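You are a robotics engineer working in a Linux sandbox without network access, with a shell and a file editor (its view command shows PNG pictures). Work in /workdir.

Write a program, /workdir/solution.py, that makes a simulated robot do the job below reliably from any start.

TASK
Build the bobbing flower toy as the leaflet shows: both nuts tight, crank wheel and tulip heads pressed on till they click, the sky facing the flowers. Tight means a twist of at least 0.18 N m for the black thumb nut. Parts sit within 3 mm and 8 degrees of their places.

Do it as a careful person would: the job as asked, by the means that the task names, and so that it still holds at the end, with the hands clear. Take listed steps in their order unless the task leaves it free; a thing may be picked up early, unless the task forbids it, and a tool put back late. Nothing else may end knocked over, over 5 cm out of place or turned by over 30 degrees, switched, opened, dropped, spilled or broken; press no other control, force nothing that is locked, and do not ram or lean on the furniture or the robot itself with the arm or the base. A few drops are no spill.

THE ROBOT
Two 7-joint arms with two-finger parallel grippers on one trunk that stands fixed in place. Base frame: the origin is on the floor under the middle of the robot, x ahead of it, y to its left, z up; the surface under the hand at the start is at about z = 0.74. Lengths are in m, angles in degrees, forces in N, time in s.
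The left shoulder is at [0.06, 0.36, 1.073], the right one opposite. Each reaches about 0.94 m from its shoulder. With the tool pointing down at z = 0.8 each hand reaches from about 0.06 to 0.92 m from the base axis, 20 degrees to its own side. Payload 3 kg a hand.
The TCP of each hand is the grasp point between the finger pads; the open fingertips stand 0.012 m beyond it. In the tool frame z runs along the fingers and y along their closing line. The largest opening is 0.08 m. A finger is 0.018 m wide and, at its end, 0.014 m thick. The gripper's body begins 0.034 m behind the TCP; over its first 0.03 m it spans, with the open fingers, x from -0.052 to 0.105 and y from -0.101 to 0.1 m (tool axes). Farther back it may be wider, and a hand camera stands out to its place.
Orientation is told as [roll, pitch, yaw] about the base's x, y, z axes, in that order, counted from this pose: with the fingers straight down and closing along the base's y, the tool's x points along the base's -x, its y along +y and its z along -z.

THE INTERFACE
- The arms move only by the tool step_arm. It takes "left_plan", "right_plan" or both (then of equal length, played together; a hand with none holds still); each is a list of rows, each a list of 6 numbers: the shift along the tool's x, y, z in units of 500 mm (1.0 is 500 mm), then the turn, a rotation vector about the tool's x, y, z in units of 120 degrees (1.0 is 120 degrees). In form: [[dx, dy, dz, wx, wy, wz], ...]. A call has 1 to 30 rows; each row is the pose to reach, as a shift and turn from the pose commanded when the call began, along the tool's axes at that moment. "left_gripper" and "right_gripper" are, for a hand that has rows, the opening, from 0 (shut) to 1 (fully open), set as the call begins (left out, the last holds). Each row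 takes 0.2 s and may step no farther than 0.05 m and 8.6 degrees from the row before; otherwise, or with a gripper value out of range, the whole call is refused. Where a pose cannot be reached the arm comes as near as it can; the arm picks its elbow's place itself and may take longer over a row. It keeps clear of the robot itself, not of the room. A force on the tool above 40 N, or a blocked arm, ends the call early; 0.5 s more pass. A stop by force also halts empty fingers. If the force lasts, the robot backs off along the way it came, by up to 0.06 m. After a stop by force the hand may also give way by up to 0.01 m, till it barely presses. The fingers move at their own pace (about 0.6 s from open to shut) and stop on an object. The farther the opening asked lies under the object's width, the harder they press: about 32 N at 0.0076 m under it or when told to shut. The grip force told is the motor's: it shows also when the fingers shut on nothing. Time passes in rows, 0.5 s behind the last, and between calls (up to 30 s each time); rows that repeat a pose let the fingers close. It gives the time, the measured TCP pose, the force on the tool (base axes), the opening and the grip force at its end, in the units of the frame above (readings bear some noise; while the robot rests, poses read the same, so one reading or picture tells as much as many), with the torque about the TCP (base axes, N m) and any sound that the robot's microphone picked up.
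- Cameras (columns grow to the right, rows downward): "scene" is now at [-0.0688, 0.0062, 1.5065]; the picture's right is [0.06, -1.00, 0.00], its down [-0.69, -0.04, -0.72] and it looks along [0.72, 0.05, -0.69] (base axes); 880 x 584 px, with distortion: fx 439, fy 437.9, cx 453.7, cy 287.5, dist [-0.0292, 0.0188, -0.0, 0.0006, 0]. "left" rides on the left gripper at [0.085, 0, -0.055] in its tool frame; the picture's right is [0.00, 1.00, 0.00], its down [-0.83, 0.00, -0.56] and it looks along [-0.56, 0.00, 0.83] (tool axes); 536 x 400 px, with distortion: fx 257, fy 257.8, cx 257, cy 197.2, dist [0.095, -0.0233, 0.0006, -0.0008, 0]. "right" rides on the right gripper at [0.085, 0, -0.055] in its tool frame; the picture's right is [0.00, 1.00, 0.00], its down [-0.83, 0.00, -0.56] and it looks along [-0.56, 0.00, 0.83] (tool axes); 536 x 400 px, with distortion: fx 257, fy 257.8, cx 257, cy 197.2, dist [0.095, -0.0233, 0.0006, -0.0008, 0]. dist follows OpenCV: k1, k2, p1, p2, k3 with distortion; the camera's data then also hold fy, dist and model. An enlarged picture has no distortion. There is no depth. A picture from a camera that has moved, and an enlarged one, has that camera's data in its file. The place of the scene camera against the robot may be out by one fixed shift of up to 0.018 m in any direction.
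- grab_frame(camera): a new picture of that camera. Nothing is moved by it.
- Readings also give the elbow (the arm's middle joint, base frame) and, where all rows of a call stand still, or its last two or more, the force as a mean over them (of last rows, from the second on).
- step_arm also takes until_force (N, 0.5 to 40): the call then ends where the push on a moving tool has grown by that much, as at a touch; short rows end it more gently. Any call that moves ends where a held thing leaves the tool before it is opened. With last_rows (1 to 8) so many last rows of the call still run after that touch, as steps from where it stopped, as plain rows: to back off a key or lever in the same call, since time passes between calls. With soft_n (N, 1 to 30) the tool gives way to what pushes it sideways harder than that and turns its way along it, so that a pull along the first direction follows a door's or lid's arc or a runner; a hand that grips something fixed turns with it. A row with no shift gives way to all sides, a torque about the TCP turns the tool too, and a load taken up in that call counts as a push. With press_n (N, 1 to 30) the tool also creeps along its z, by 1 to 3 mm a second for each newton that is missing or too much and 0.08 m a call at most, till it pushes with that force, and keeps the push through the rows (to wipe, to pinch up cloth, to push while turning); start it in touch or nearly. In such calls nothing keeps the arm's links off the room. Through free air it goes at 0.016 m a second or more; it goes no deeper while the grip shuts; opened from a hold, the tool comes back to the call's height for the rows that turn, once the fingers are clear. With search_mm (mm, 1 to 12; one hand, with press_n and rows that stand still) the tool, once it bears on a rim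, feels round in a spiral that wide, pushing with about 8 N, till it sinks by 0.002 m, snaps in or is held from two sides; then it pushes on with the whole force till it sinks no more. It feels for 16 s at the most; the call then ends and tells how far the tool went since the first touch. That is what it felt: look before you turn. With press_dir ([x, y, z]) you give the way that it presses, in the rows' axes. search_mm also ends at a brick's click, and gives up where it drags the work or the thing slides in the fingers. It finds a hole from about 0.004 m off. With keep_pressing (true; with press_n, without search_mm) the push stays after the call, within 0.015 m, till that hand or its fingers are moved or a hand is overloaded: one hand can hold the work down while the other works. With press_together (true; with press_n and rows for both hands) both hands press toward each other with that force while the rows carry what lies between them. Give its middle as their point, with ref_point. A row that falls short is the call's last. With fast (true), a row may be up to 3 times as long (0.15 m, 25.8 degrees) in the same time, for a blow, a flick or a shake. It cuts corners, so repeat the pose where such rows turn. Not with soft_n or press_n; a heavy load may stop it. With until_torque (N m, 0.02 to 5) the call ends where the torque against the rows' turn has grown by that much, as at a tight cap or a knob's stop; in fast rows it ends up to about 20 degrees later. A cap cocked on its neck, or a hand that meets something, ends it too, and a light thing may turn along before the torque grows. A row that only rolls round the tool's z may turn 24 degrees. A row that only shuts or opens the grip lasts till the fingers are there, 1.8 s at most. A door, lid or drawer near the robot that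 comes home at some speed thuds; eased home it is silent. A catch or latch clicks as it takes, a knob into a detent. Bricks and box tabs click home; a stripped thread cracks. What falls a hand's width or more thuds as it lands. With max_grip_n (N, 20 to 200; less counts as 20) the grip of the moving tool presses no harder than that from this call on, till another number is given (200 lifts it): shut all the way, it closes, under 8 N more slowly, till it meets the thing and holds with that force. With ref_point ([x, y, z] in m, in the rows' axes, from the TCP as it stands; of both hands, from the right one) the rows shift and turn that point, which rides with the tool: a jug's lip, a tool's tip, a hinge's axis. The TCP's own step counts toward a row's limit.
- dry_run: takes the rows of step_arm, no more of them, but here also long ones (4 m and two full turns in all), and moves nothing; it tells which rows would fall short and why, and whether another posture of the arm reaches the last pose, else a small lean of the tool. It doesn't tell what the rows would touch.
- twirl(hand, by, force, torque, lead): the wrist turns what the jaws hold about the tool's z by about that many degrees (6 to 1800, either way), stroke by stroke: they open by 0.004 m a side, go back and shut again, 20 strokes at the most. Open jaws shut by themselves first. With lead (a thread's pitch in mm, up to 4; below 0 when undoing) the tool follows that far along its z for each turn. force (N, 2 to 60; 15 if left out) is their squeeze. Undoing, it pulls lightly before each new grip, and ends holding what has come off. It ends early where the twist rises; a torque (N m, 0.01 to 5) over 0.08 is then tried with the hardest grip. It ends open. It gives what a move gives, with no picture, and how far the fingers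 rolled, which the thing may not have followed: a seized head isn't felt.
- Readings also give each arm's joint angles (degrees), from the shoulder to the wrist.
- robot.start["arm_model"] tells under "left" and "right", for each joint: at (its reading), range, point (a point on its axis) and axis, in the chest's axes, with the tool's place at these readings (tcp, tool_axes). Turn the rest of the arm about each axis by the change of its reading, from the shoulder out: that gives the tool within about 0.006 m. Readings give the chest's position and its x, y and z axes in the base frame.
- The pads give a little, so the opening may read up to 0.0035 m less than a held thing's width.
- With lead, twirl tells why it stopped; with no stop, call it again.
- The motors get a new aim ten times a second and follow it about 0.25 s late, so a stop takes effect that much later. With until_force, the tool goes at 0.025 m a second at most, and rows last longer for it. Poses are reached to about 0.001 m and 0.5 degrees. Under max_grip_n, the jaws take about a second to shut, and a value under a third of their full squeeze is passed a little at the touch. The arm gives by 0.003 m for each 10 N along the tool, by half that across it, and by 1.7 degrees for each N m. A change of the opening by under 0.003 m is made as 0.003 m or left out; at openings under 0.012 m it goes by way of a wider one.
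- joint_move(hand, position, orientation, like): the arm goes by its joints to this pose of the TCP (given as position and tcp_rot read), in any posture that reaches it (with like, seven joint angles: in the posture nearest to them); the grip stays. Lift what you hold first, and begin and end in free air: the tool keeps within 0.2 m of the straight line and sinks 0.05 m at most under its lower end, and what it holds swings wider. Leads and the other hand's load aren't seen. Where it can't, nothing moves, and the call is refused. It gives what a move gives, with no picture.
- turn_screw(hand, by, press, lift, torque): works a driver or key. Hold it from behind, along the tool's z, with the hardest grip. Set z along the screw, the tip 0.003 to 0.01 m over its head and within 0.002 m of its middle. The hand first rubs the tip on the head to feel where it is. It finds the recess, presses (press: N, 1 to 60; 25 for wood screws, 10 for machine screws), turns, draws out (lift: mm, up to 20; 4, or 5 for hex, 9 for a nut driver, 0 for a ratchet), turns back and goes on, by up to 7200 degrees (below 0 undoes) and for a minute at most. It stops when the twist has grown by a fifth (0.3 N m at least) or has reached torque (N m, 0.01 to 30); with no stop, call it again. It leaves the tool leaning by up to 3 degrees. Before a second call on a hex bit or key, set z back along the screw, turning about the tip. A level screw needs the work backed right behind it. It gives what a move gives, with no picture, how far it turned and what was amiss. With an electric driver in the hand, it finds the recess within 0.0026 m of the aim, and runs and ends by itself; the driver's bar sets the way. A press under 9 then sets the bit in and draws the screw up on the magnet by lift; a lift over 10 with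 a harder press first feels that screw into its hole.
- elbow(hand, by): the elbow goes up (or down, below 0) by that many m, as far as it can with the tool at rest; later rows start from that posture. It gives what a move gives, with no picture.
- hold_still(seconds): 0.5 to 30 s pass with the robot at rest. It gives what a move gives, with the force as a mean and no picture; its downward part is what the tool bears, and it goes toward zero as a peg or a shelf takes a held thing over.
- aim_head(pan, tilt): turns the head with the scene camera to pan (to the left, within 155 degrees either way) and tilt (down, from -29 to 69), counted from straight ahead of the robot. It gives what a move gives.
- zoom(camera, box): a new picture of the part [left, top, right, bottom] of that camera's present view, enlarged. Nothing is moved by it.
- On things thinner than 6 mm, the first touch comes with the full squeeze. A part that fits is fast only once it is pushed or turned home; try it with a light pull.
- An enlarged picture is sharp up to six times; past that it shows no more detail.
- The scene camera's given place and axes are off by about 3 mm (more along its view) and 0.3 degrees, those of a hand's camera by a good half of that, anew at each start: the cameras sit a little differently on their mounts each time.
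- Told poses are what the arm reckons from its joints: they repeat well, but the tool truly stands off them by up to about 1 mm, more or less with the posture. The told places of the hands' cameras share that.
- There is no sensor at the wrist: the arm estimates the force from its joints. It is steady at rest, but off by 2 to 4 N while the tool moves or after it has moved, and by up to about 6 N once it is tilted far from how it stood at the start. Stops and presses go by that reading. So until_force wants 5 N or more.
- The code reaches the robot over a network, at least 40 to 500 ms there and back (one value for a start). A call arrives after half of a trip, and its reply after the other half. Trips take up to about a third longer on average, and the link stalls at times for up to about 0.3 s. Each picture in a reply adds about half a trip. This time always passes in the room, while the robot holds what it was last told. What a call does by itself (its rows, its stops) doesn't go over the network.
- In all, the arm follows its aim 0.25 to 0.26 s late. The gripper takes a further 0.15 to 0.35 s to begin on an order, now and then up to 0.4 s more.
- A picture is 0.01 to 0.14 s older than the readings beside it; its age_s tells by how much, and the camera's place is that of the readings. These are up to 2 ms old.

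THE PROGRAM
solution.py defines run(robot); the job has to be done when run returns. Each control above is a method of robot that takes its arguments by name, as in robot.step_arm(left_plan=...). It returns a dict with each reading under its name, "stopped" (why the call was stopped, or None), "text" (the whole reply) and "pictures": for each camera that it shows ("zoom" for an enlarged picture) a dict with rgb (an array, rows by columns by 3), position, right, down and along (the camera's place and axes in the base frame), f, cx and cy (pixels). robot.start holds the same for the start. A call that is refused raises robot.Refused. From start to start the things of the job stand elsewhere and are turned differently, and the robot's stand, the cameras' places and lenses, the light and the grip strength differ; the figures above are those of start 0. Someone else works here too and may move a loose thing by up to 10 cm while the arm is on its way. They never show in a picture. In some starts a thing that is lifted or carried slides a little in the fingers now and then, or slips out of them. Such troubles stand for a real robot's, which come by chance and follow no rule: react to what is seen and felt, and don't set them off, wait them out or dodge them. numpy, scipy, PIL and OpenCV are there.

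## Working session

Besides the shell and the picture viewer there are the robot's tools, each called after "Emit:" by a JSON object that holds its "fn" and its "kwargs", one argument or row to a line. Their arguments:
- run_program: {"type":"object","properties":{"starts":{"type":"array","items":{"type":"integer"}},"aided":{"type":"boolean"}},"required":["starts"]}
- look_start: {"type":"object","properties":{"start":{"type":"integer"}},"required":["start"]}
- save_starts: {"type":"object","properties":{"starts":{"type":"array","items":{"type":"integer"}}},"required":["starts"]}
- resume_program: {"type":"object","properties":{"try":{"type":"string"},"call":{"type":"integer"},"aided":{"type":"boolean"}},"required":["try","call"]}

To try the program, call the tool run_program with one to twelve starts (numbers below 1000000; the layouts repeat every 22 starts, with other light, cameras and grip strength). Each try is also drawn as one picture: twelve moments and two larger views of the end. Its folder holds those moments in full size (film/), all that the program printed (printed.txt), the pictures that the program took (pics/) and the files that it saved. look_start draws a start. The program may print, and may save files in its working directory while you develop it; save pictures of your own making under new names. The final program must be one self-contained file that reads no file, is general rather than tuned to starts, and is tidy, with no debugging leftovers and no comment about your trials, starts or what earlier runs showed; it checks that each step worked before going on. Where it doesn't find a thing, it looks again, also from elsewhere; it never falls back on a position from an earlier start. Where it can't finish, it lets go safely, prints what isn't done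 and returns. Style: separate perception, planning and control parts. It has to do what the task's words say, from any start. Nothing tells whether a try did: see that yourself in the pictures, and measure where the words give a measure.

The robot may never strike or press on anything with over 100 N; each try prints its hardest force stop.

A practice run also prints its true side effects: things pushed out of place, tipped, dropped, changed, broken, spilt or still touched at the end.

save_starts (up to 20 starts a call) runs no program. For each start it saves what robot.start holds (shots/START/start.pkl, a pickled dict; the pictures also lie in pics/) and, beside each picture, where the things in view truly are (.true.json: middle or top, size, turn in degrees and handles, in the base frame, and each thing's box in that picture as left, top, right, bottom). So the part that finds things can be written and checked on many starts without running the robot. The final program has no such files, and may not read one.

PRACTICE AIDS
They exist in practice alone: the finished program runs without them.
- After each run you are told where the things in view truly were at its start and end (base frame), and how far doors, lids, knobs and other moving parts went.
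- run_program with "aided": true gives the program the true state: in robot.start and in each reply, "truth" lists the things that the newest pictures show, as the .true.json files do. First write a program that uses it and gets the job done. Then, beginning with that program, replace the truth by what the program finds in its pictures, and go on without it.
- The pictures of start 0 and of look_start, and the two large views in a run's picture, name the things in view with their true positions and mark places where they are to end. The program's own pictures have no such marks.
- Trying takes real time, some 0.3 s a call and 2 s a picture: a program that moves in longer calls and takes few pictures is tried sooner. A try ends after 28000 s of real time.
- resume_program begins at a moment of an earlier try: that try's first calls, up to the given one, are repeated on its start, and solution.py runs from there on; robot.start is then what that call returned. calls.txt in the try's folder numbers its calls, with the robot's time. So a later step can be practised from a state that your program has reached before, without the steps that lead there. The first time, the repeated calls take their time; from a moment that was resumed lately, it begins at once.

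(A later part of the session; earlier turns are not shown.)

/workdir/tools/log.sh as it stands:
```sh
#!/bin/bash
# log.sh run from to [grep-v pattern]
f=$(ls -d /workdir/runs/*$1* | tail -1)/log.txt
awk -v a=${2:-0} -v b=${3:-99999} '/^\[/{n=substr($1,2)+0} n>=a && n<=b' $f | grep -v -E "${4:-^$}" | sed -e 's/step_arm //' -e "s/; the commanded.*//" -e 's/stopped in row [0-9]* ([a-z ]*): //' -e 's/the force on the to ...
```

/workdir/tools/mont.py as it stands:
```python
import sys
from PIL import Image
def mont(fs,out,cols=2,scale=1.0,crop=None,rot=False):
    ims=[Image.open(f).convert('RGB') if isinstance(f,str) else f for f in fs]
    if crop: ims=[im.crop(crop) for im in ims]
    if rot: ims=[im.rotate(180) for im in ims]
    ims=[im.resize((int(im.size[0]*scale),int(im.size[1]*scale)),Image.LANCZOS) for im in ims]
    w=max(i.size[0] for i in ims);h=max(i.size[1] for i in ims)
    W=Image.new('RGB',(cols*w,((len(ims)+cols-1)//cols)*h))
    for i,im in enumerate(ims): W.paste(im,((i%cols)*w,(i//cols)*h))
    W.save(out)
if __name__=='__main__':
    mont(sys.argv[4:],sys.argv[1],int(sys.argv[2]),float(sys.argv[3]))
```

```bash
cd /workdir && for s in 3 4 5 6; do echo == $s; grep -E "LAB|PRINT|find_anyhow|rescuing_grip|Traceback" runs/049_start$s/log.txt | grep -v "LAB drop$" | grep -v "Trouble: LAB" | cut -c1-190 | head -42; done
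```

```text
== 3
[24 45s] LAB drop wall u 0.18 at [660. 408. 867.]
[40 82s] find_anyhow wall [0.69 0.42] True [660.6 408.2 805.9] ('z-axis', array([-0., -0.,  1.])) 18s
[62 113s] LAB step 0 wall OK 46 calls 80 s
[81 143s] LAB drop wall u 0.15 at [660. 350. 847.]
[98 178s] find_anyhow wall [0.7  0.42] True [675.2 400.5 769.5] ('z-axis', array([0.72, 0.69, 0.  ])) 14s
[131 233s] LAB step 1 wall OK 69 calls 120 s
[142 246s] LAB drop camshaft u 0.80 at [714.  13. 883.]
[153 314s] find_anyhow camshaft [0.71 0.01] True [686.9  30.4 769.3] ('z-axis', array([ 0.28, -0.05, -0.96])) 24s
[175 349s] LAB step 2 camshaft OK 44 calls 116 s
[177 352s] PRINT Trouble: the deck has been moved.
[184 362s] PRINT Trouble: the deck has been moved.
[197 374s] LAB drop deck u 0.22 at [567.  83. 814.]
[213 395s] find_anyhow deck [0.6  0.08] True [567.9  82.8 754.6] ('z-axis', array([ 0., -0.,  1.])) 1s
[237 426s] LAB step 3 deck OK 62 calls 77 s
[274 472s] LAB drop nut u 0.67 at [682.  37. 885.]
[285 497s] find_anyhow nut [0.68 0.04] True [684.7  37.1 768.4] ('z-axis', array([-0.94, -0.06, -0.34])) 9s
[296 526s] rescuing_grip left [677.2  36.6 765.7] yaw 2 lean 7>-44 open 48 back [-5.  5. 55.] cost 0.0 in-part [ 0.  0. 16.] 6s
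[301 533s] PRINT Trouble: the nut isn't where it was.
[318 560s] find_anyhow nut [ 0.76 -0.14] False   9s
[325 571s] find_anyhow nut [0.68 0.04] True [722.2  19.1 769. ] ('z-axis', array([ 0.01,  0.  , -1.  ])) 2s
[338 596s] PRINT Trouble: the nut has been moved.
[354 641s] PRINT Trouble: the nut has been moved.
[368 692s] rescuing_grip left [761.  -10.7 782.5] yaw -17 lean 31>-17 open 40 back [-27.   8.  47.] cost 0.1 in-part [-0.  0. -5.] 14s
[384 718s] PRINT Trouble: no hand can bring the nut to its place as things stand.
[401 735s] find_anyhow nut [0.6  0.02] True [559.8  20.1 748.6] ('z-axis', array([0.01, 0.01, 1.  ])) 0s
[424 759s] PRINT Trouble: the nut slipped out of the fingers.
[440 776s] find_anyhow nut [0.6  0.02] True [557.8  21.1 749.1] ('z-axis', array([0.01, 0.01, 1.  ])) 0s
[470 923s] LAB step 4 nut OK 233 calls 497 s
[480 938s] LAB drop nut u 0.96 at [747. -63. 910.]
[492 951s] find_anyhow nut [ 0.85 -0.08] True [747.6 -63.1 858.7] ('z-axis', array([-0.01, -0.01,  1.  ])) 0s
[511 1085s] LAB step 5 nut OK 41 calls 162 s
[521 1101s] LAB drop crank wheel u 0.53 at [584.  85. 839.]
[537 1122s] find_anyhow crank wheel [0.6  0.08] False   3s
[550 1139s] find_anyhow crank wheel [ 0.63 -0.12] False   3s
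[558 1151s] find_anyhow crank wheel [0.83 0.12] False   3s
[572 1168s] find_anyhow crank wheel [0.63 0.36] False   3s
[586 1219s] find_anyhow crank wheel [ 0.83 -0.12] False   39s
[600 1241s] find_anyhow crank wheel [0.83 0.36] False   3s
[613 1256s] find_anyhow crank wheel [ 0.63 -0.36] False   1s
[627 1287s] find_anyhow crank wheel [ 0.83 -0.36] False   18s
[627 1287s] PRINT Trouble: the crank wheel can't be found.
[641 1311s] find_anyhow crank wheel [0.6  0.08] False   2s
== 4
[24 44s] LAB drop wall u 0.15 at [660. 389. 862.]
[40 79s] find_anyhow wall [0.68 0.4 ] True [660.4 390.3 804.6] ('z-axis', array([-0., -0.,  1.])) 16s
[62 106s] LAB step 0 wall OK 46 calls 73 s
[80 152s] LAB drop wall u 0.74 at [ 609. -104.  846.]
[98 213s] find_anyhow wall [ 0.6  -0.18] True [ 570.7 -176.3  745.2] ('z-axis', array([-1.  , -0.04,  0.01])) 38s
[107 241s] PRINT Trouble: step_arm was refused: row 1 steps farther than a row can; nothing moved.
[142 308s] LAB step 1 wall OK 80 calls 202 s
[154 318s] LAB drop camshaft u 0.99 at [778.   4. 882.]
[165 352s] find_anyhow camshaft [0.78 0.  ] True [779.2   4.7 799.9] ('z-axis', array([-0.23,  0.03,  0.97])) 0s
[165 352s] LAB step 2 camshaft OK 23 calls 45 s
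[168 356s] PRINT Trouble: the deck has been moved.
[174 366s] PRINT Trouble: the deck isn't where it was.
[190 386s] find_anyhow deck [0.6  0.03] True [592.7  27.3 752.8] ('z-axis', array([0.01, 0.  , 1.  ])) 1s
[199 394s] LAB drop deck u 0.09 at [592.  27. 790.]
[216 415s] find_anyhow deck [0.6  0.03] True [592.5  28.1 752.8] ('z-axis', array([0.01, 0.  , 1.  ])) 0s
[219 420s] PRINT Trouble: the deck has been moved.
[225 433s] PRINT Trouble: the deck has been moved.
[251 471s] LAB step 3 deck OK 86 calls 119 s
[284 512s] LAB drop nut u 0.88 at [727. 123. 909.]
[296 535s] find_anyhow nut [0.73 0.12] False   7s
[305 552s] find_anyhow nut [0.63 0.12] False   6s
[313 568s] find_anyhow nut [0.83 0.12] False   7s
[326 591s] find_anyhow nut [0.63 0.36] True [696.2 393.2 749.3] ('z-axis', array([-0.69, -0.19, -0.7 ])) 9s
[326 593s] rescuing_grip None 0s
[326 594s] PRINT Trouble: no hand gets at the nut.
[327 601s] rescuing_grip None 0s
[327 604s] PRINT Trouble: no hand gets at the nut.
[328 612s] rescuing_grip None 0s
[328 616s] PRINT Trouble: no hand gets at the nut.
[329 625s] rescuing_grip None 0s
[329 628s] PRINT Trouble: no hand gets at the nut.
[330 633s] rescuing_grip None 0s
[330 635s] PRINT Trouble: no hand gets at the nut.
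[331 640s] rescuing_grip None 0s
[331 641s] PRINT Trouble: no hand gets at the nut.
[332 646s] rescuing_grip None 0s
[332 647s] PRINT Trouble: no hand gets at the nut.
[333 653s] rescuing_grip None 0s
[333 655s] PRINT Trouble: no hand gets at the nut.
[334 660s] rescuing_grip None 0s
[334 662s] PRINT Trouble: no hand gets at the nut.
[335 668s] rescuing_grip None 0s
== 5
[24 49s] LAB drop wall u 0.94 at [798. 168. 850.]
[42 84s] find_anyhow wall [0.85 0.22] True [821.6 214.  767.7] ('z-axis', array([0.24, 0.97, 0.04])) 13s
[42 85s] rescuing_grip left [817.2 195.2 777.4] yaw 76 lean 13>-107 open 62 back [ 4. 12. 54.] cost 1.4 in-part [10.  0. 24.] 0s
[56 108s] PRINT Trouble: no hand can bring the wall to its place as things stand.
[72 170s] find_anyhow wall [ 0.6  -0.28] True [ 561.7 -279.1  744.2] ('z-axis', array([-1.  ,  0.  ,  0.01])) 38s
[84 216s] rescuing_grip None 0s
[84 218s] PRINT Trouble: no hand gets at the wall.
[98 265s] rescuing_grip None 1s
[98 266s] PRINT Trouble: no hand gets at the wall.
[112 312s] rescuing_grip None 0s
[112 313s] PRINT Trouble: no hand gets at the wall.
[126 349s] rescuing_grip None 0s
[126 350s] PRINT Trouble: no hand gets at the wall.
[140 385s] rescuing_grip None 0s
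[140 387s] PRINT Trouble: no hand gets at the wall.
[143 414s] rescuing_grip None 0s
[143 415s] PRINT Trouble: no hand gets at the wall.
[144 440s] rescuing_grip None 0s
[144 441s] PRINT Trouble: no hand gets at the wall.
[145 466s] rescuing_grip None 0s
[145 467s] PRINT Trouble: no hand gets at the wall.
[146 484s] rescuing_grip None 0s
[146 485s] PRINT Trouble: no hand gets at the wall.
[147 501s] rescuing_grip None 0s
[147 501s] PRINT Trouble: no hand gets at the wall.
[147 501s] LAB step 0 wall FAILED 131 calls 466 s
== 6
[24 40s] LAB drop wall u 0.56 at [656. 216. 871.]
[35 57s] find_anyhow wall [0.64 0.17] True [645.3 166.5 763.4] ('z-axis', array([-0.5 , -0.87,  0.01])) 0s
[35 59s] rescuing_grip None 0s
[56 93s] find_anyhow wall [0.65 0.17] True [645.5 166.5 764. ] ('z-axis', array([-0.5 , -0.87,  0.01])) 6s
[56 93s] rescuing_grip None 0s
[77 136s] find_anyhow wall [0.65 0.17] True [645.9 166.9 763. ] ('z-axis', array([-0.5 , -0.87,  0.  ])) 15s
[77 136s] rescuing_grip None 0s
[98 179s] find_anyhow wall [0.65 0.17] True [645.8 166.7 763.1] ('z-axis', array([-0.5 , -0.87,  0.  ])) 15s
[98 179s] rescuing_grip None 0s
[109 194s] PRINT Trouble: no hand can bring the wall to its place as things stand.
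[121 224s] find_anyhow wall [0.66 0.17] True [645.6 166.9 763.2] ('z-axis', array([-0.5 , -0.87,  0.01])) 10s
[133 270s] rescuing_grip None 0s
[153 303s] find_anyhow wall [0.65 0.17] True [645.7 167.  762.8] ('z-axis', array([-0.5 , -0.87,  0.  ])) 9s
[153 303s] rescuing_grip None 0s
[174 339s] find_anyhow wall [0.65 0.17] True [645.6 166.5 763.4] ('z-axis', array([-0.5 , -0.87,  0.01])) 14s
[174 340s] rescuing_grip None 0s
[196 380s] find_anyhow wall [0.65 0.17] True [645.7 167.  762.8] ('z-axis', array([-0.5 , -0.87,  0.  ])) 13s
[196 381s] rescuing_grip None 0s
[207 396s] PRINT Trouble: no hand can bring the wall to its place as things stand.
[218 430s] find_anyhow wall [0.66 0.17] True [645.3 166.2 763.5] ('z-axis', array([-0.5 , -0.87,  0.01])) 16s
[229 471s] rescuing_grip None 0s
[250 498s] find_anyhow wall [0.65 0.17] True [645.8 167.  763. ] ('z-axis', array([-0.5 , -0.87,  0.  ])) 5s
[250 498s] rescuing_grip None 0s
[272 531s] find_anyhow wall [0.65 0.17] True [645.6 166.8 762.9] ('z-axis', array([-0.5 , -0.87,  0.  ])) 7s
[272 531s] rescuing_grip None 0s
[293 558s] find_anyhow wall [0.65 0.17] True [645.5 166.9 763.4] ('z-axis', array([-0.5 , -0.87,  0.01])) 7s
[293 558s] rescuing_grip None 0s
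[305 570s] PRINT Trouble: no hand can bring the wall to its place as things stand.
[317 598s] find_anyhow wall [0.66 0.17] True [645.4 166.4 763.4] ('z-axis', array([-0.5 , -0.87,  0.01])) 14s
[328 636s] rescuing_grip None 0s
[348 675s] find_anyhow wall [0.65 0.17] True [645.8 166.7 763.2] ('z-axis', array([-0.5 , -0.87,  0.  ])) 17s
[348 676s] rescuing_grip None 0s
[369 706s] find_anyhow wall [0.65 0.17] True [645.6 166.8 762.9] ('z-axis', array([-0.5 , -0.87,  0.  ])) 7s
[369 706s] rescuing_grip None 0s
[391 735s] find_anyhow wall [0.65 0.17] True [645.8 166.6 763.8] ('z-axis', array([-0.5 , -0.87,  0.01])) 7s
[391 735s] rescuing_grip None 0s
[391 736s] PRINT Trouble: no hand gets at the wall.
[403 766s] rescuing_grip None 0s
[424 803s] find_anyhow wall [0.64 0.17] True [645.9 166.7 763. ] ('z-axis', array([-0.5 , -0.87,  0.01])) 8s
[424 804s] rescuing_grip None 0s
[442 836s] find_anyhow wall [0.65 0.17] True [645.4 165.6 763.8] ('z-axis', array([-0.5 , -0.87,  0.  ])) 9s
[442 836s] rescuing_grip None 0s
```

```bash
cd /workdir && W=220 tools/log.sh 049_start6 35 60 "fit" | head -50; ls runs/049_start6 runs/049_start6/ov | head -40; cat tools/ov.py
```

```text
[35] find_anyhow wall [0.64 0.17] True [645.3 166.5 763.4] (z-axis, array([-0.5 , -0.87, 0.01])) 0s
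[35] install wall
[35] plan wall
[35] -> plan NONE 2.1s
[35] rescue wall
[35] rescuing_grip None 0s
[35] give_room wall
[35] slide base
[35] grips_on base
[35] -> grips_on 
 pick left [779.7 161.5 839.9] yaw -83 lean 0>-171 open 28 back [ 0. 0. 55.] cost 0.0 in-part [-92. -20. 100.]
 place left [778.7 126.8 839.9] yaw -101 lean 0>171 open 28 back [ 0. -0. 55.] cost 0.0 in-part [-92. -20. 100.] 1.6s
[36] left 20 {left_gripper: 0.35} [ 739.1 201.3 1002.2] yaw -77 lean 0>-167 F [-0.3 -0.8 -0.3] o 27.7 (J, [16, 30, -4, 86, 2, 64, -65]) 
[37] left 10 {} [780. 161.9 894.8] yaw -83 lean 0>-11 F [-0.1 1.1 1. ] o 27.7 
[39] left 1 {} [780.5 162.2 883.6] yaw -83 lean 0>-147 F [ 0.8 -0.1 -0.6] o 27.7 
[40] left 7 {until_force: 8} [779.9 162.2 840.2] yaw -83 lean 0>-147 F [1. 0. 0.7] o 27.7 
[42] left 1 {left_gripper: 0.0} [779.5 162.3 840.2] yaw -83 lean 0>-38 F [0. 1. 0.5] o 5.6 
[43] left 15 {} [777.9 127.3 840. ] yaw -101 lean 0>79 F [0.8 2.1 0.1] o 5.6 (J, [17, 54, 1, 71, -1, 56, -83]) 
[43] withdraw left
[44] left 1 {left_gripper: 0.35} [777.9 127.3 840.1] yaw -101 lean 0>79 F [0.9 0.8 0.1] o 27.5 
[45] left 10 {} [778.4 126.9 895.1] yaw -101 lean 0>79 F [ 0. 0.5 -0.3] o 27.5 
[46] look_about
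[47] left 22 {left_gripper: 1.0} [459.9 484.7 997.7] yaw -37 lean 0>-37 F [-0.5 1.2 0.2] o 79.9 (J, [0, -17, -18, 148, -7, 48, -49]) 
[48] left 8 {} [ 400.6 549.9 1000.1] yaw -25 lean 0>-149 F [-0.9 0.2 -0.7] o 79.9 
[49] right 19 {right_gripper: 1.0} [ 539.5 -93.4 1013.6] yaw 59 lean 14>-114 F [ 1. -2.6 -0.7] o 79.9 (J, [0, 12, 34, 113, -14, 70, -19]) 
[50] right 8 {} [ 563.3 -7.8 1014.4] yaw 65 lean 16>-115 F [ 1.4 -2.2 -0.4] o 79.9 
[52] right 24 {right_gripper: 1.0} [ 724.8 87.4 1057.7] yaw 140 lean 32>-40 F [ 0.1 -2.1 1.8] o 79.9 (J, [28, 55, 30, 44, -57, 85, -88]) 
[54] right 19 {right_gripper: 1.0} [ 510.1 -337.8 1057.4] yaw 64 lean 11>-37 F [ 1.7 0.9 -0.2] o 79.9 (J, [-18, -21, 22, 144, 1, 47, -61]) 
[55] right 14 {} [ 399.1 -549.7 1001.5] yaw 25 lean 0>-169 F [ 2.5 -2.2 0.8] o 79.9 
[56] find_anyhow wall [0.65 0.17] True [645.5 166.5 764. ] (z-axis, array([-0.5 , -0.87, 0.01])) 6s
[56] rescuing_grip None 0s
[56] give_room wall
[56] slide base
[56] grips_on base
[56] -> grips_on 
 pick left [778.1 127.9 839.9] yaw -81 lean 0>-98 open 28 back [ 0. 0. 55.] cost 0.0 in-part [-92. -20. 100.]
 place left [777. 134. 839.9] yaw -99 lean 0>-116 open 28 back [ 0. 0. 55.] cost 0.0 in-part [-92. -20. 100.] 0.4s
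[57] left 19 {left_gripper: 0.35} [ 718.7 194. 1000.2] yaw -72 lean 0>-117 F [-0.3 1. -0.3] o 28.3 (J, [15, 26, -1, 92, 1, 61, -59]) 
[58] left 11 {} [777.8 129. 895.4] yaw -81 lean 0>-126 F [ 1.1 -1.3 0.1] o 28.3 
[60] left 1 {} [777.4 127.4 884. ] yaw -82 lean 0>-55 F [-0.5 0.6 -0.3] o 28.3 
runs/049_start6:
calls.txt
film
film.png
log.txt
ov
pics
printed.txt
rec.pkl
solution.py

runs/049_start6/ov:
0002.jpg
0005.jpg
0007.jpg
0008.jpg
0011.jpg
0013.jpg
0016.jpg
0018.jpg
0021.jpg
0027.jpg
0030.jpg
0032.jpg
0035.jpg
0038.jpg
0041.jpg
0046.jpg
0051.jpg
0053.jpg
0056.jpg
0059.jpg
0062.jpg
0067.jpg
0072.jpg
0074.jpg
0077.jpg
0080.jpg
0083.jpg
0088.jpg
"usage: ov.py run cols scale n1 n2 a-b ..."
import sys,glob,os; sys.path.insert(0,'/workdir/tools')
from mont import mont
run=sorted(glob.glob(f'/workdir/runs/*{sys.argv[1]}*'))[-1]; fs=sorted(glob.glob(run+'/ov/*.jpg')); sel=[]
for a in sys.argv[4:]:
    lo,hi=(map(int,a.split('-')) if '-' in a else (int(a),int(a))); sel+=[f for f in fs if lo<=int(os.path.basename(f)[:4])<=hi]
from PIL import Image
ims=[Image.open(f).convert('RGB') for f in (sel or fs)]; ims=[i.resize((536,int(i.size[1]*536/i.size[0]))) if i.size[0]>600 and len(ims)>2 else i for i in ims]
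mont(ims,'/workdir/pics/a.png',int(sys.argv[2]),float(sys.argv[3])); print(run,len(ims))
```

```bash
cd /workdir && W=260 tools/log.sh 049_start4 98 110 "fit" | head -40; echo; W=220 tools/log.sh 049_start4 284 327 "step_arm|joint_move" | cut -c1-170 | tail -30
```

```text
[98] find_anyhow wall [ 0.6 -0.18] True [ 570.7 -176.3 745.2] (z-axis, array([-1. , -0.04, 0.01])) 38s
[98] slide base
[98] install wall
[98] plan wall
[98] -> plan 
 pick right [ 573.8 -176.2 756.5] yaw 2 lean 29>3 open 77 back [-27. -1. 48.] cost 0.4 in-part [-11. 0. 40.]
 place right [ 560. -211.4 779.6] yaw -90 lean 60>90 open 77 back [ -0. -48. 27.] cost 0.0 in-part [-11. 0. 40.] 3.7s
[98] take wall
[99] right 29 {right_gripper: 0.965} [ 546.7 -177.6 804.9] yaw 3 lean 29>3 F [-0.1 1.1 1.2] o 77.0 (J, [-124, -32, 145, 146, -15, -20, 42]) 
[101] right 1 {} [ 552. -177.4 795.4] yaw 3 lean 30>3 F [-0.9 0.4 -0.7] o 77.0 
[102] right 7 {until_force: 8} [ 572.4 -176.4 756.8] yaw 3 lean 30>2 F [ 0.1 -0.6 0.4] o 77.0 
[104] right 1 {right_gripper: 0.0} [ 572.4 -176.3 756.7] yaw 3 lean 30>2 F [-0.1 -0.5 0.4] o 55.2 
[105] right 3 {} [ 573.6 -175.9 772.2] yaw 3 lean 30>2 F [-0.5 1.8 0.3] o 55.2 
[105] carry
[106] right 25 {} [ 568.1 -186.8 828.6] yaw -25 lean 29>41 F [-1.3 0.7 0.4] o 55.2 (J, [-161, -30, 164, 129, -84, -24, 120]) 
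[106] TEXT right hand out of reach, approached as far as the arm can: row 11 (row 11: joint 3, 7 at its end (1 is at the shoulder); short by 0.002 m and 3.0 degrees)
[107] !! carry was refused: row 1 steps farther than a row can; nothing moved
[107] !! install was refused: row 1 steps farther than a row can; nothing moved
[107] PRINT Trouble: was refused: row 1 steps farther than a row can; nothing moved.
[107] recover
[108] elbow right 0 {by: 0.15} [ 568.3 -186.9 828.6] yaw -25 lean 29>41 F [-1.1 0.3 0.4] o 55.2 (J, [-161, -30, 164, 129, -84, -24, 120]) 
[108] TEXT right hand out of reach, approached as far as the arm can: row 1
[108] survey
[109] slide base
[109] install wall
[109] plan wall
[109] -> plan 
 pick held
 place right [549.5 220.3 779.1] yaw -180 lean 60>0 open 77 back [-48. -0. 28.] cost 0.0 in-part [-11. 0. 39.] 1.0s
[109] carry
[110] right 21 {} [558.9 28.4 828.3] yaw 83 lean 43>12 F [0.1 1.8 0.6] o 55.2 (J, [-89, -57, 118, 122, -50, -22, 31]) 

[327] fit [327] grp s0.87 n142 d[-0. 0.1 -0.3 -0.1 -0. -0. ] {}
[327] fit [327] leaflet s1.00 n64 d[ 0.3 0. 0.7 -0. 0.1 0.1] {}
[327] fit [327] grp s0.97 n89 d[ 0. -0. 0.1 -0. 0. -0. ] {}
[327] fit [327] grp s0.96 n179 d[-0. 0.1 -0.2 -0.1 0.1 0. ] {}
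[327] fit [327] grp s0.75 n127 d[-0. 0. 0. -0. 0. -0.1] {}
[327] fit [327] grp s0.75 n127 d[-0. 0. 0. -0. 0. -0.1] {}
[327] fit [327] grp s0.93 n168 d[ 0. 0.1 -0.1 0. 0. -0. ] {}
[327] fit [327] purple tulip s0.88 n34 d[ 1.2 -0.7 -0. 0. -0. -1.4] {}
[327] fit [327] nut s0.77 n47 d[ 0.1 0. -0. -0. -0. 0.1] {}
[327] fit [327] nut s0.75 n48 d[ -1.4 1.4 -0. 0. -0. -16.4] {}
[327] fit [327] nut s0.83 n48 d[ -1.3 1.4 -0. 0. 0. -12.8] {}
[327] fit [327] leaf pair s0.94 n34 d[ 0.1 0. -0. 0. 0. -0.1] {}
[327] fit [327] leaf pair s0.86 n43 d[-0.1 0.1 -0. -0. 0. 0.1] {}
[327] fit [327] leaf pair s0.83 n41 d[-0.1 0.1 -0. 0. 0. -0.2] {}
[327] slide cradle
[327] slide base
[327] install nut
[327] misfit nut out -101.7 beside 273.3 askew 45.7
[327] plan nut
[327] -> plan NONE 1.2s
[327] rescue nut
[327] rescuing_grip None 0s
[327] give_room nut
[327] rake nut
[327] !! rake no hand gets at the nut
[327] !! rescue no hand gets at the nut
[327] !! install no hand gets at the nut
[327] PRINT Trouble: no hand gets at the nut.
[327] recover
[327] survey
```

```bash
cd /workdir && python tools/ov.py 049_start6 3 0.8 27 30 32 35 51 53 && cp pics/a.png pics/b.png && python tools/ov.py 049_start4 3 0.8 310-326
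```

```text
/workdir/runs/049_start6 6
/workdir/runs/049_start4 7
```

View /workdir/pics/b.png

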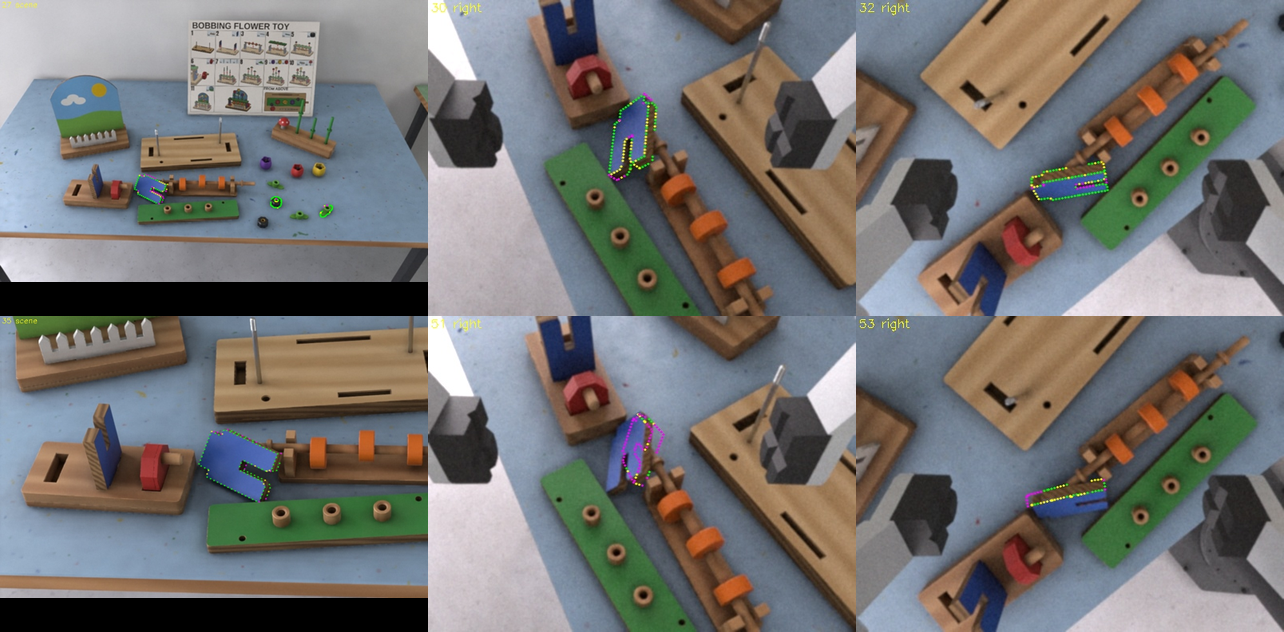

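View /workdir/pics/a.png

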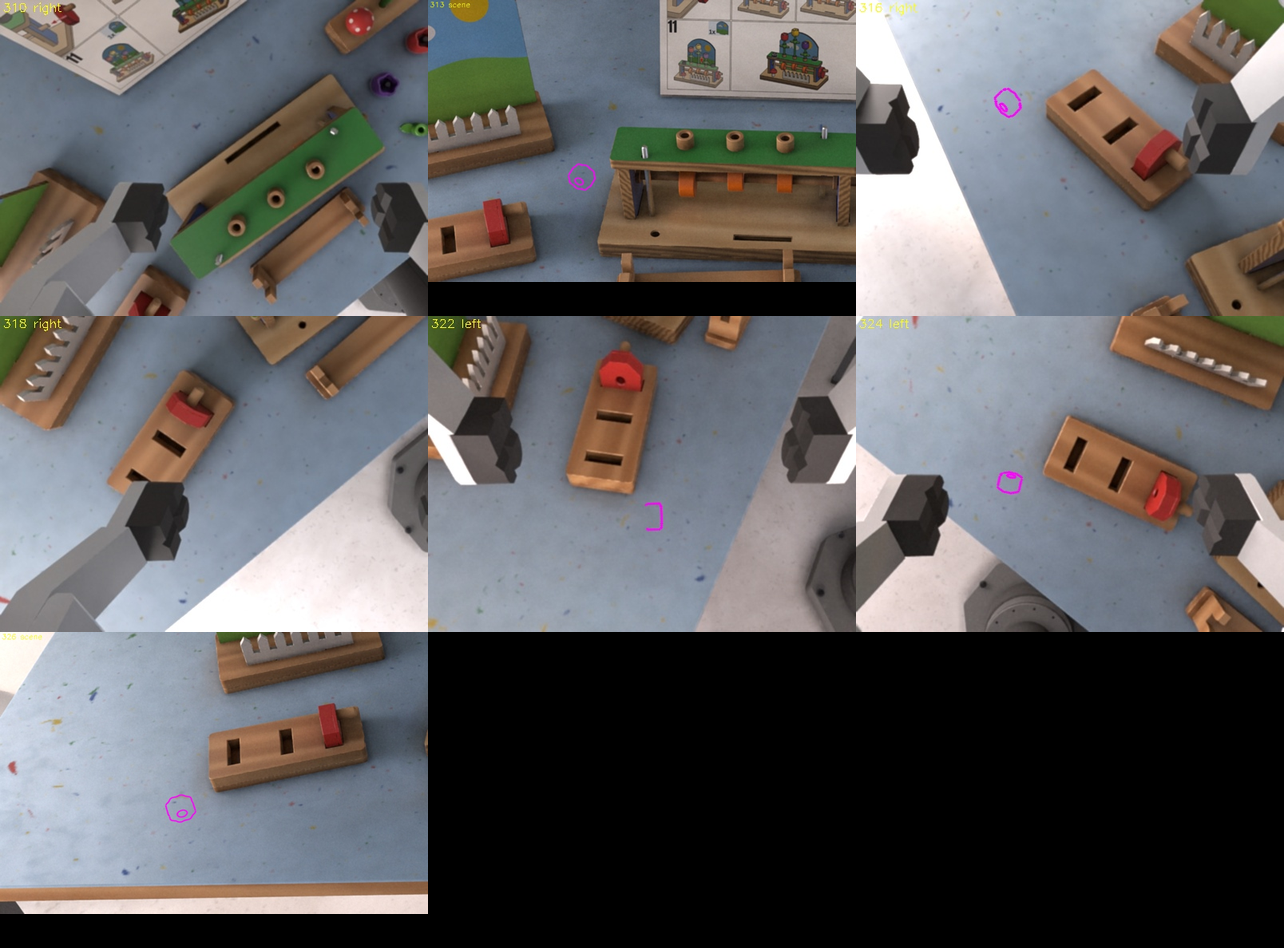

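```bash
cd /workdir && W=200 tools/log.sh 049_start4 165 176 "joint_move" | grep -E "deck|PRINT|pick|left|right" | head -30; echo; W=200 tools/log.sh 049_start4 216 228 "joint_move" | grep -E "deck|PRINT|pick" | head -40
```

```text
[165] install deck
[165] misfit deck out -92.3 beside 187.8 askew 5.1
[165] plan deck
 pick right [593. 27.2 755.9] yaw 88 lean 15>89 open 69 back [ -0. -14. 53.] cost 0.0 in-part [-0. 0. 16.]
 place right [780.2 10.9 847.8] yaw 83 lean 15>83 open 78 back [ -2. -14. 53.] cost 0.0 in-part [-0. 0. 16.] 0.4s
[165] take deck
[166] right 19 {right_gripper: 0.859} [ 555.3 -101.1 1001. ] yaw 75 lean 12>89 F [1.5 3.2 1.5] o 69.1 (J, [12, 4, 13, 126, 14, 45, -59]) 
[167] right 15 {} [592.6 13.7 809.7] yaw 88 lean 15>89 F [1.3 2.6 0.4] o 69.1 (J, [18, 38, 16, 110, 7, 25, -64]) 
[168] fit [168] deck s0.63 n256 d[-0.6 0.4 0.1 0.1 -0. -0.1] {}
[168] fit [168] deck s0.64 n255 d[-0.6 0.4 0.1 0.1 -0. 2.2] {}
[168] fit [168] deck s0.75 n280 d[-2.4 -0.6 -0. 0.1 -0. 2.2] {}
[168] !! take the deck has been moved
[168] !! install the deck has been moved
[168] PRINT Trouble: the deck has been moved.
[169] right 24 {right_gripper: 1.0} [ 448.2 -408.6 999.3] yaw 41 lean 4>89 F [-0.5 2.1 -0.5] o 79.9 (J, [-8, -21, 0, 152, 5, 49, -52]) 
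[170] right 10 {} [ 400.7 -549.9 1000.2] yaw 25 lean 0>179 F [0.2 1.6 1.4] o 79.9 
[171] fit [171] deck s0.67 n223 d[ 0.8 -0.3 -0. 0. 0. 0. ] {}
[171] fit [171] deck s0.67 n223 d[ 0.8 -0.3 -0. 0. 0. 0. ] {}
[171] install deck
[171] misfit deck out -92.3 beside 191.9 askew 5.1
[171] plan deck
 pick right [590.7 -44.5 755.9] yaw 88 lean 15>89 open 69 back [ -0. -14. 53.] cost 0.0 in-part [20. 0. 16.]
 place right [777.7 -8.9 847.8] yaw 83 lean 15>83 open 78 back [ -2. -14. 53.] cost 0.0 in-part [20. -0. 16.] 0.6s
[171] take deck
[172] right 20 {right_gripper: 0.859} [ 579. -86.5 1000.9] yaw 84 lean 14>89 F [0.6 2.6 2.4] o 69.1 (J, [13, 8, 12, 121, 15, 46, -70]) 
[173] right 12 {} [590.5 -58.9 808.9] yaw 88 lean 15>89 F [-1.6 4. 0.6] o 69.1 
[174] fit [174] deck s0.33 n254 d[-1. 0.5 -0.1 0. 0. -0.1] {}
[174] fit [174] deck s0.45 n229 d[ 0.8 0.9 0.1 0.1 0. -2.2] {}
[174] fit [174] deck s0.33 n252 d[-1. 0.5 -0.1 0. 0. 2.1] {}
[174] fit [174] deck s0.35 n270 d[ 2.2 4.3 -0.1 -0. 0. 2.2] {}

[216] fit [205, 207, 211, 213, 216] deck s0.83 n1095 d[-0.4 0.6 -0.2 -0.1 0.3 -0.2] {left: [0.6, 0.4, -1.5], right: [-0.6, -0.7, 1.5], scene: [-0.2, 1.1, 0.2]}
[216] find_anyhow deck [0.6 0.03] True [592.5 28.1 752.8] (z-axis, array([0.01, 0. , 1. ])) 0s
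[216] install deck
[216] misfit deck out -92.4 beside 188.3 askew 5.0
[216] plan deck
 pick right [592.5 28.1 755.7] yaw 88 lean 15>89 open 69 back [ -0. -14. 53.] cost 0.0 in-part [ 0. 0. 16.]
[216] take deck
[219] fit [219] deck s0.65 n255 d[-0.2 -0. 0. 0.1 -0. 0. ] {}
[219] fit [219] deck s0.64 n254 d[-0.2 -0.1 0.1 0.1 -0. 2.3] {}
[219] fit [219] deck s0.73 n269 d[-2. -1.1 0. 0.1 -0. 2.3] {}
[219] !! take the deck has been moved
[219] !! install the deck has been moved
[219] PRINT Trouble: the deck has been moved.
[222] fit [222] deck s0.68 n223 d[ 0.9 -0.5 -0. 0. 0. -0. ] {}
[222] fit [222] deck s0.68 n223 d[ 0.9 -0.5 -0. 0. 0. -0. ] {}
[222] install deck
[222] misfit deck out -92.5 beside 191.9 askew 5.1
[222] plan deck
 pick left [590.7 -44.2 755.8] yaw -92 lean 15>89 open 69 back [ -0. -14. 53.] cost 0.0 in-part [20. 0. 16.]
[222] take deck
[225] fit [225] deck s0.67 n240 d[-1.9 0.2 -0.3 -0. -0.1 0. ] {}
[225] fit [225] deck s0.67 n240 d[-1.9 0.2 -0.3 -0. -0.1 -2.2] {}
[225] fit [225] deck s1.00 n217 d[-0.1 1.4 -0.3 -0. -0.1 2.2] {}
[225] fit [225] deck s0.48 n240 d[-1.4 -1.8 -0.2 -0. -0. 2.2] {}
[225] !! take the deck has been moved
[225] !! install the deck has been moved
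[225] PRINT Trouble: the deck has been moved.
[228] fit [228] deck s0.96 n227 d[ 2.1 -0.4 -0. -0. 0. 0. ] {}
[228] install deck
[228] misfit deck out -92.7 beside 187.5 askew 5.1
[228] plan deck
 pick left [593.3 27.5 755.5] yaw -92 lean 15>-93 open 69 back [ 1. 14. 53.] cost 0.0 in-part [ 0. 0. 16.]
[228] take deck
```

```bash
cd /workdir && python tools/ov.py 049_start4 4 0.6 167 168 171 174 218 219 222 225 && cp pics/a.png pics/b.png && python tools/ov.py 049_start1 4 0.6 340-348 363-365 378-383 395 476-481
```

```text
/workdir/runs/049_start4 6
/workdir/runs/049_start1 11
```

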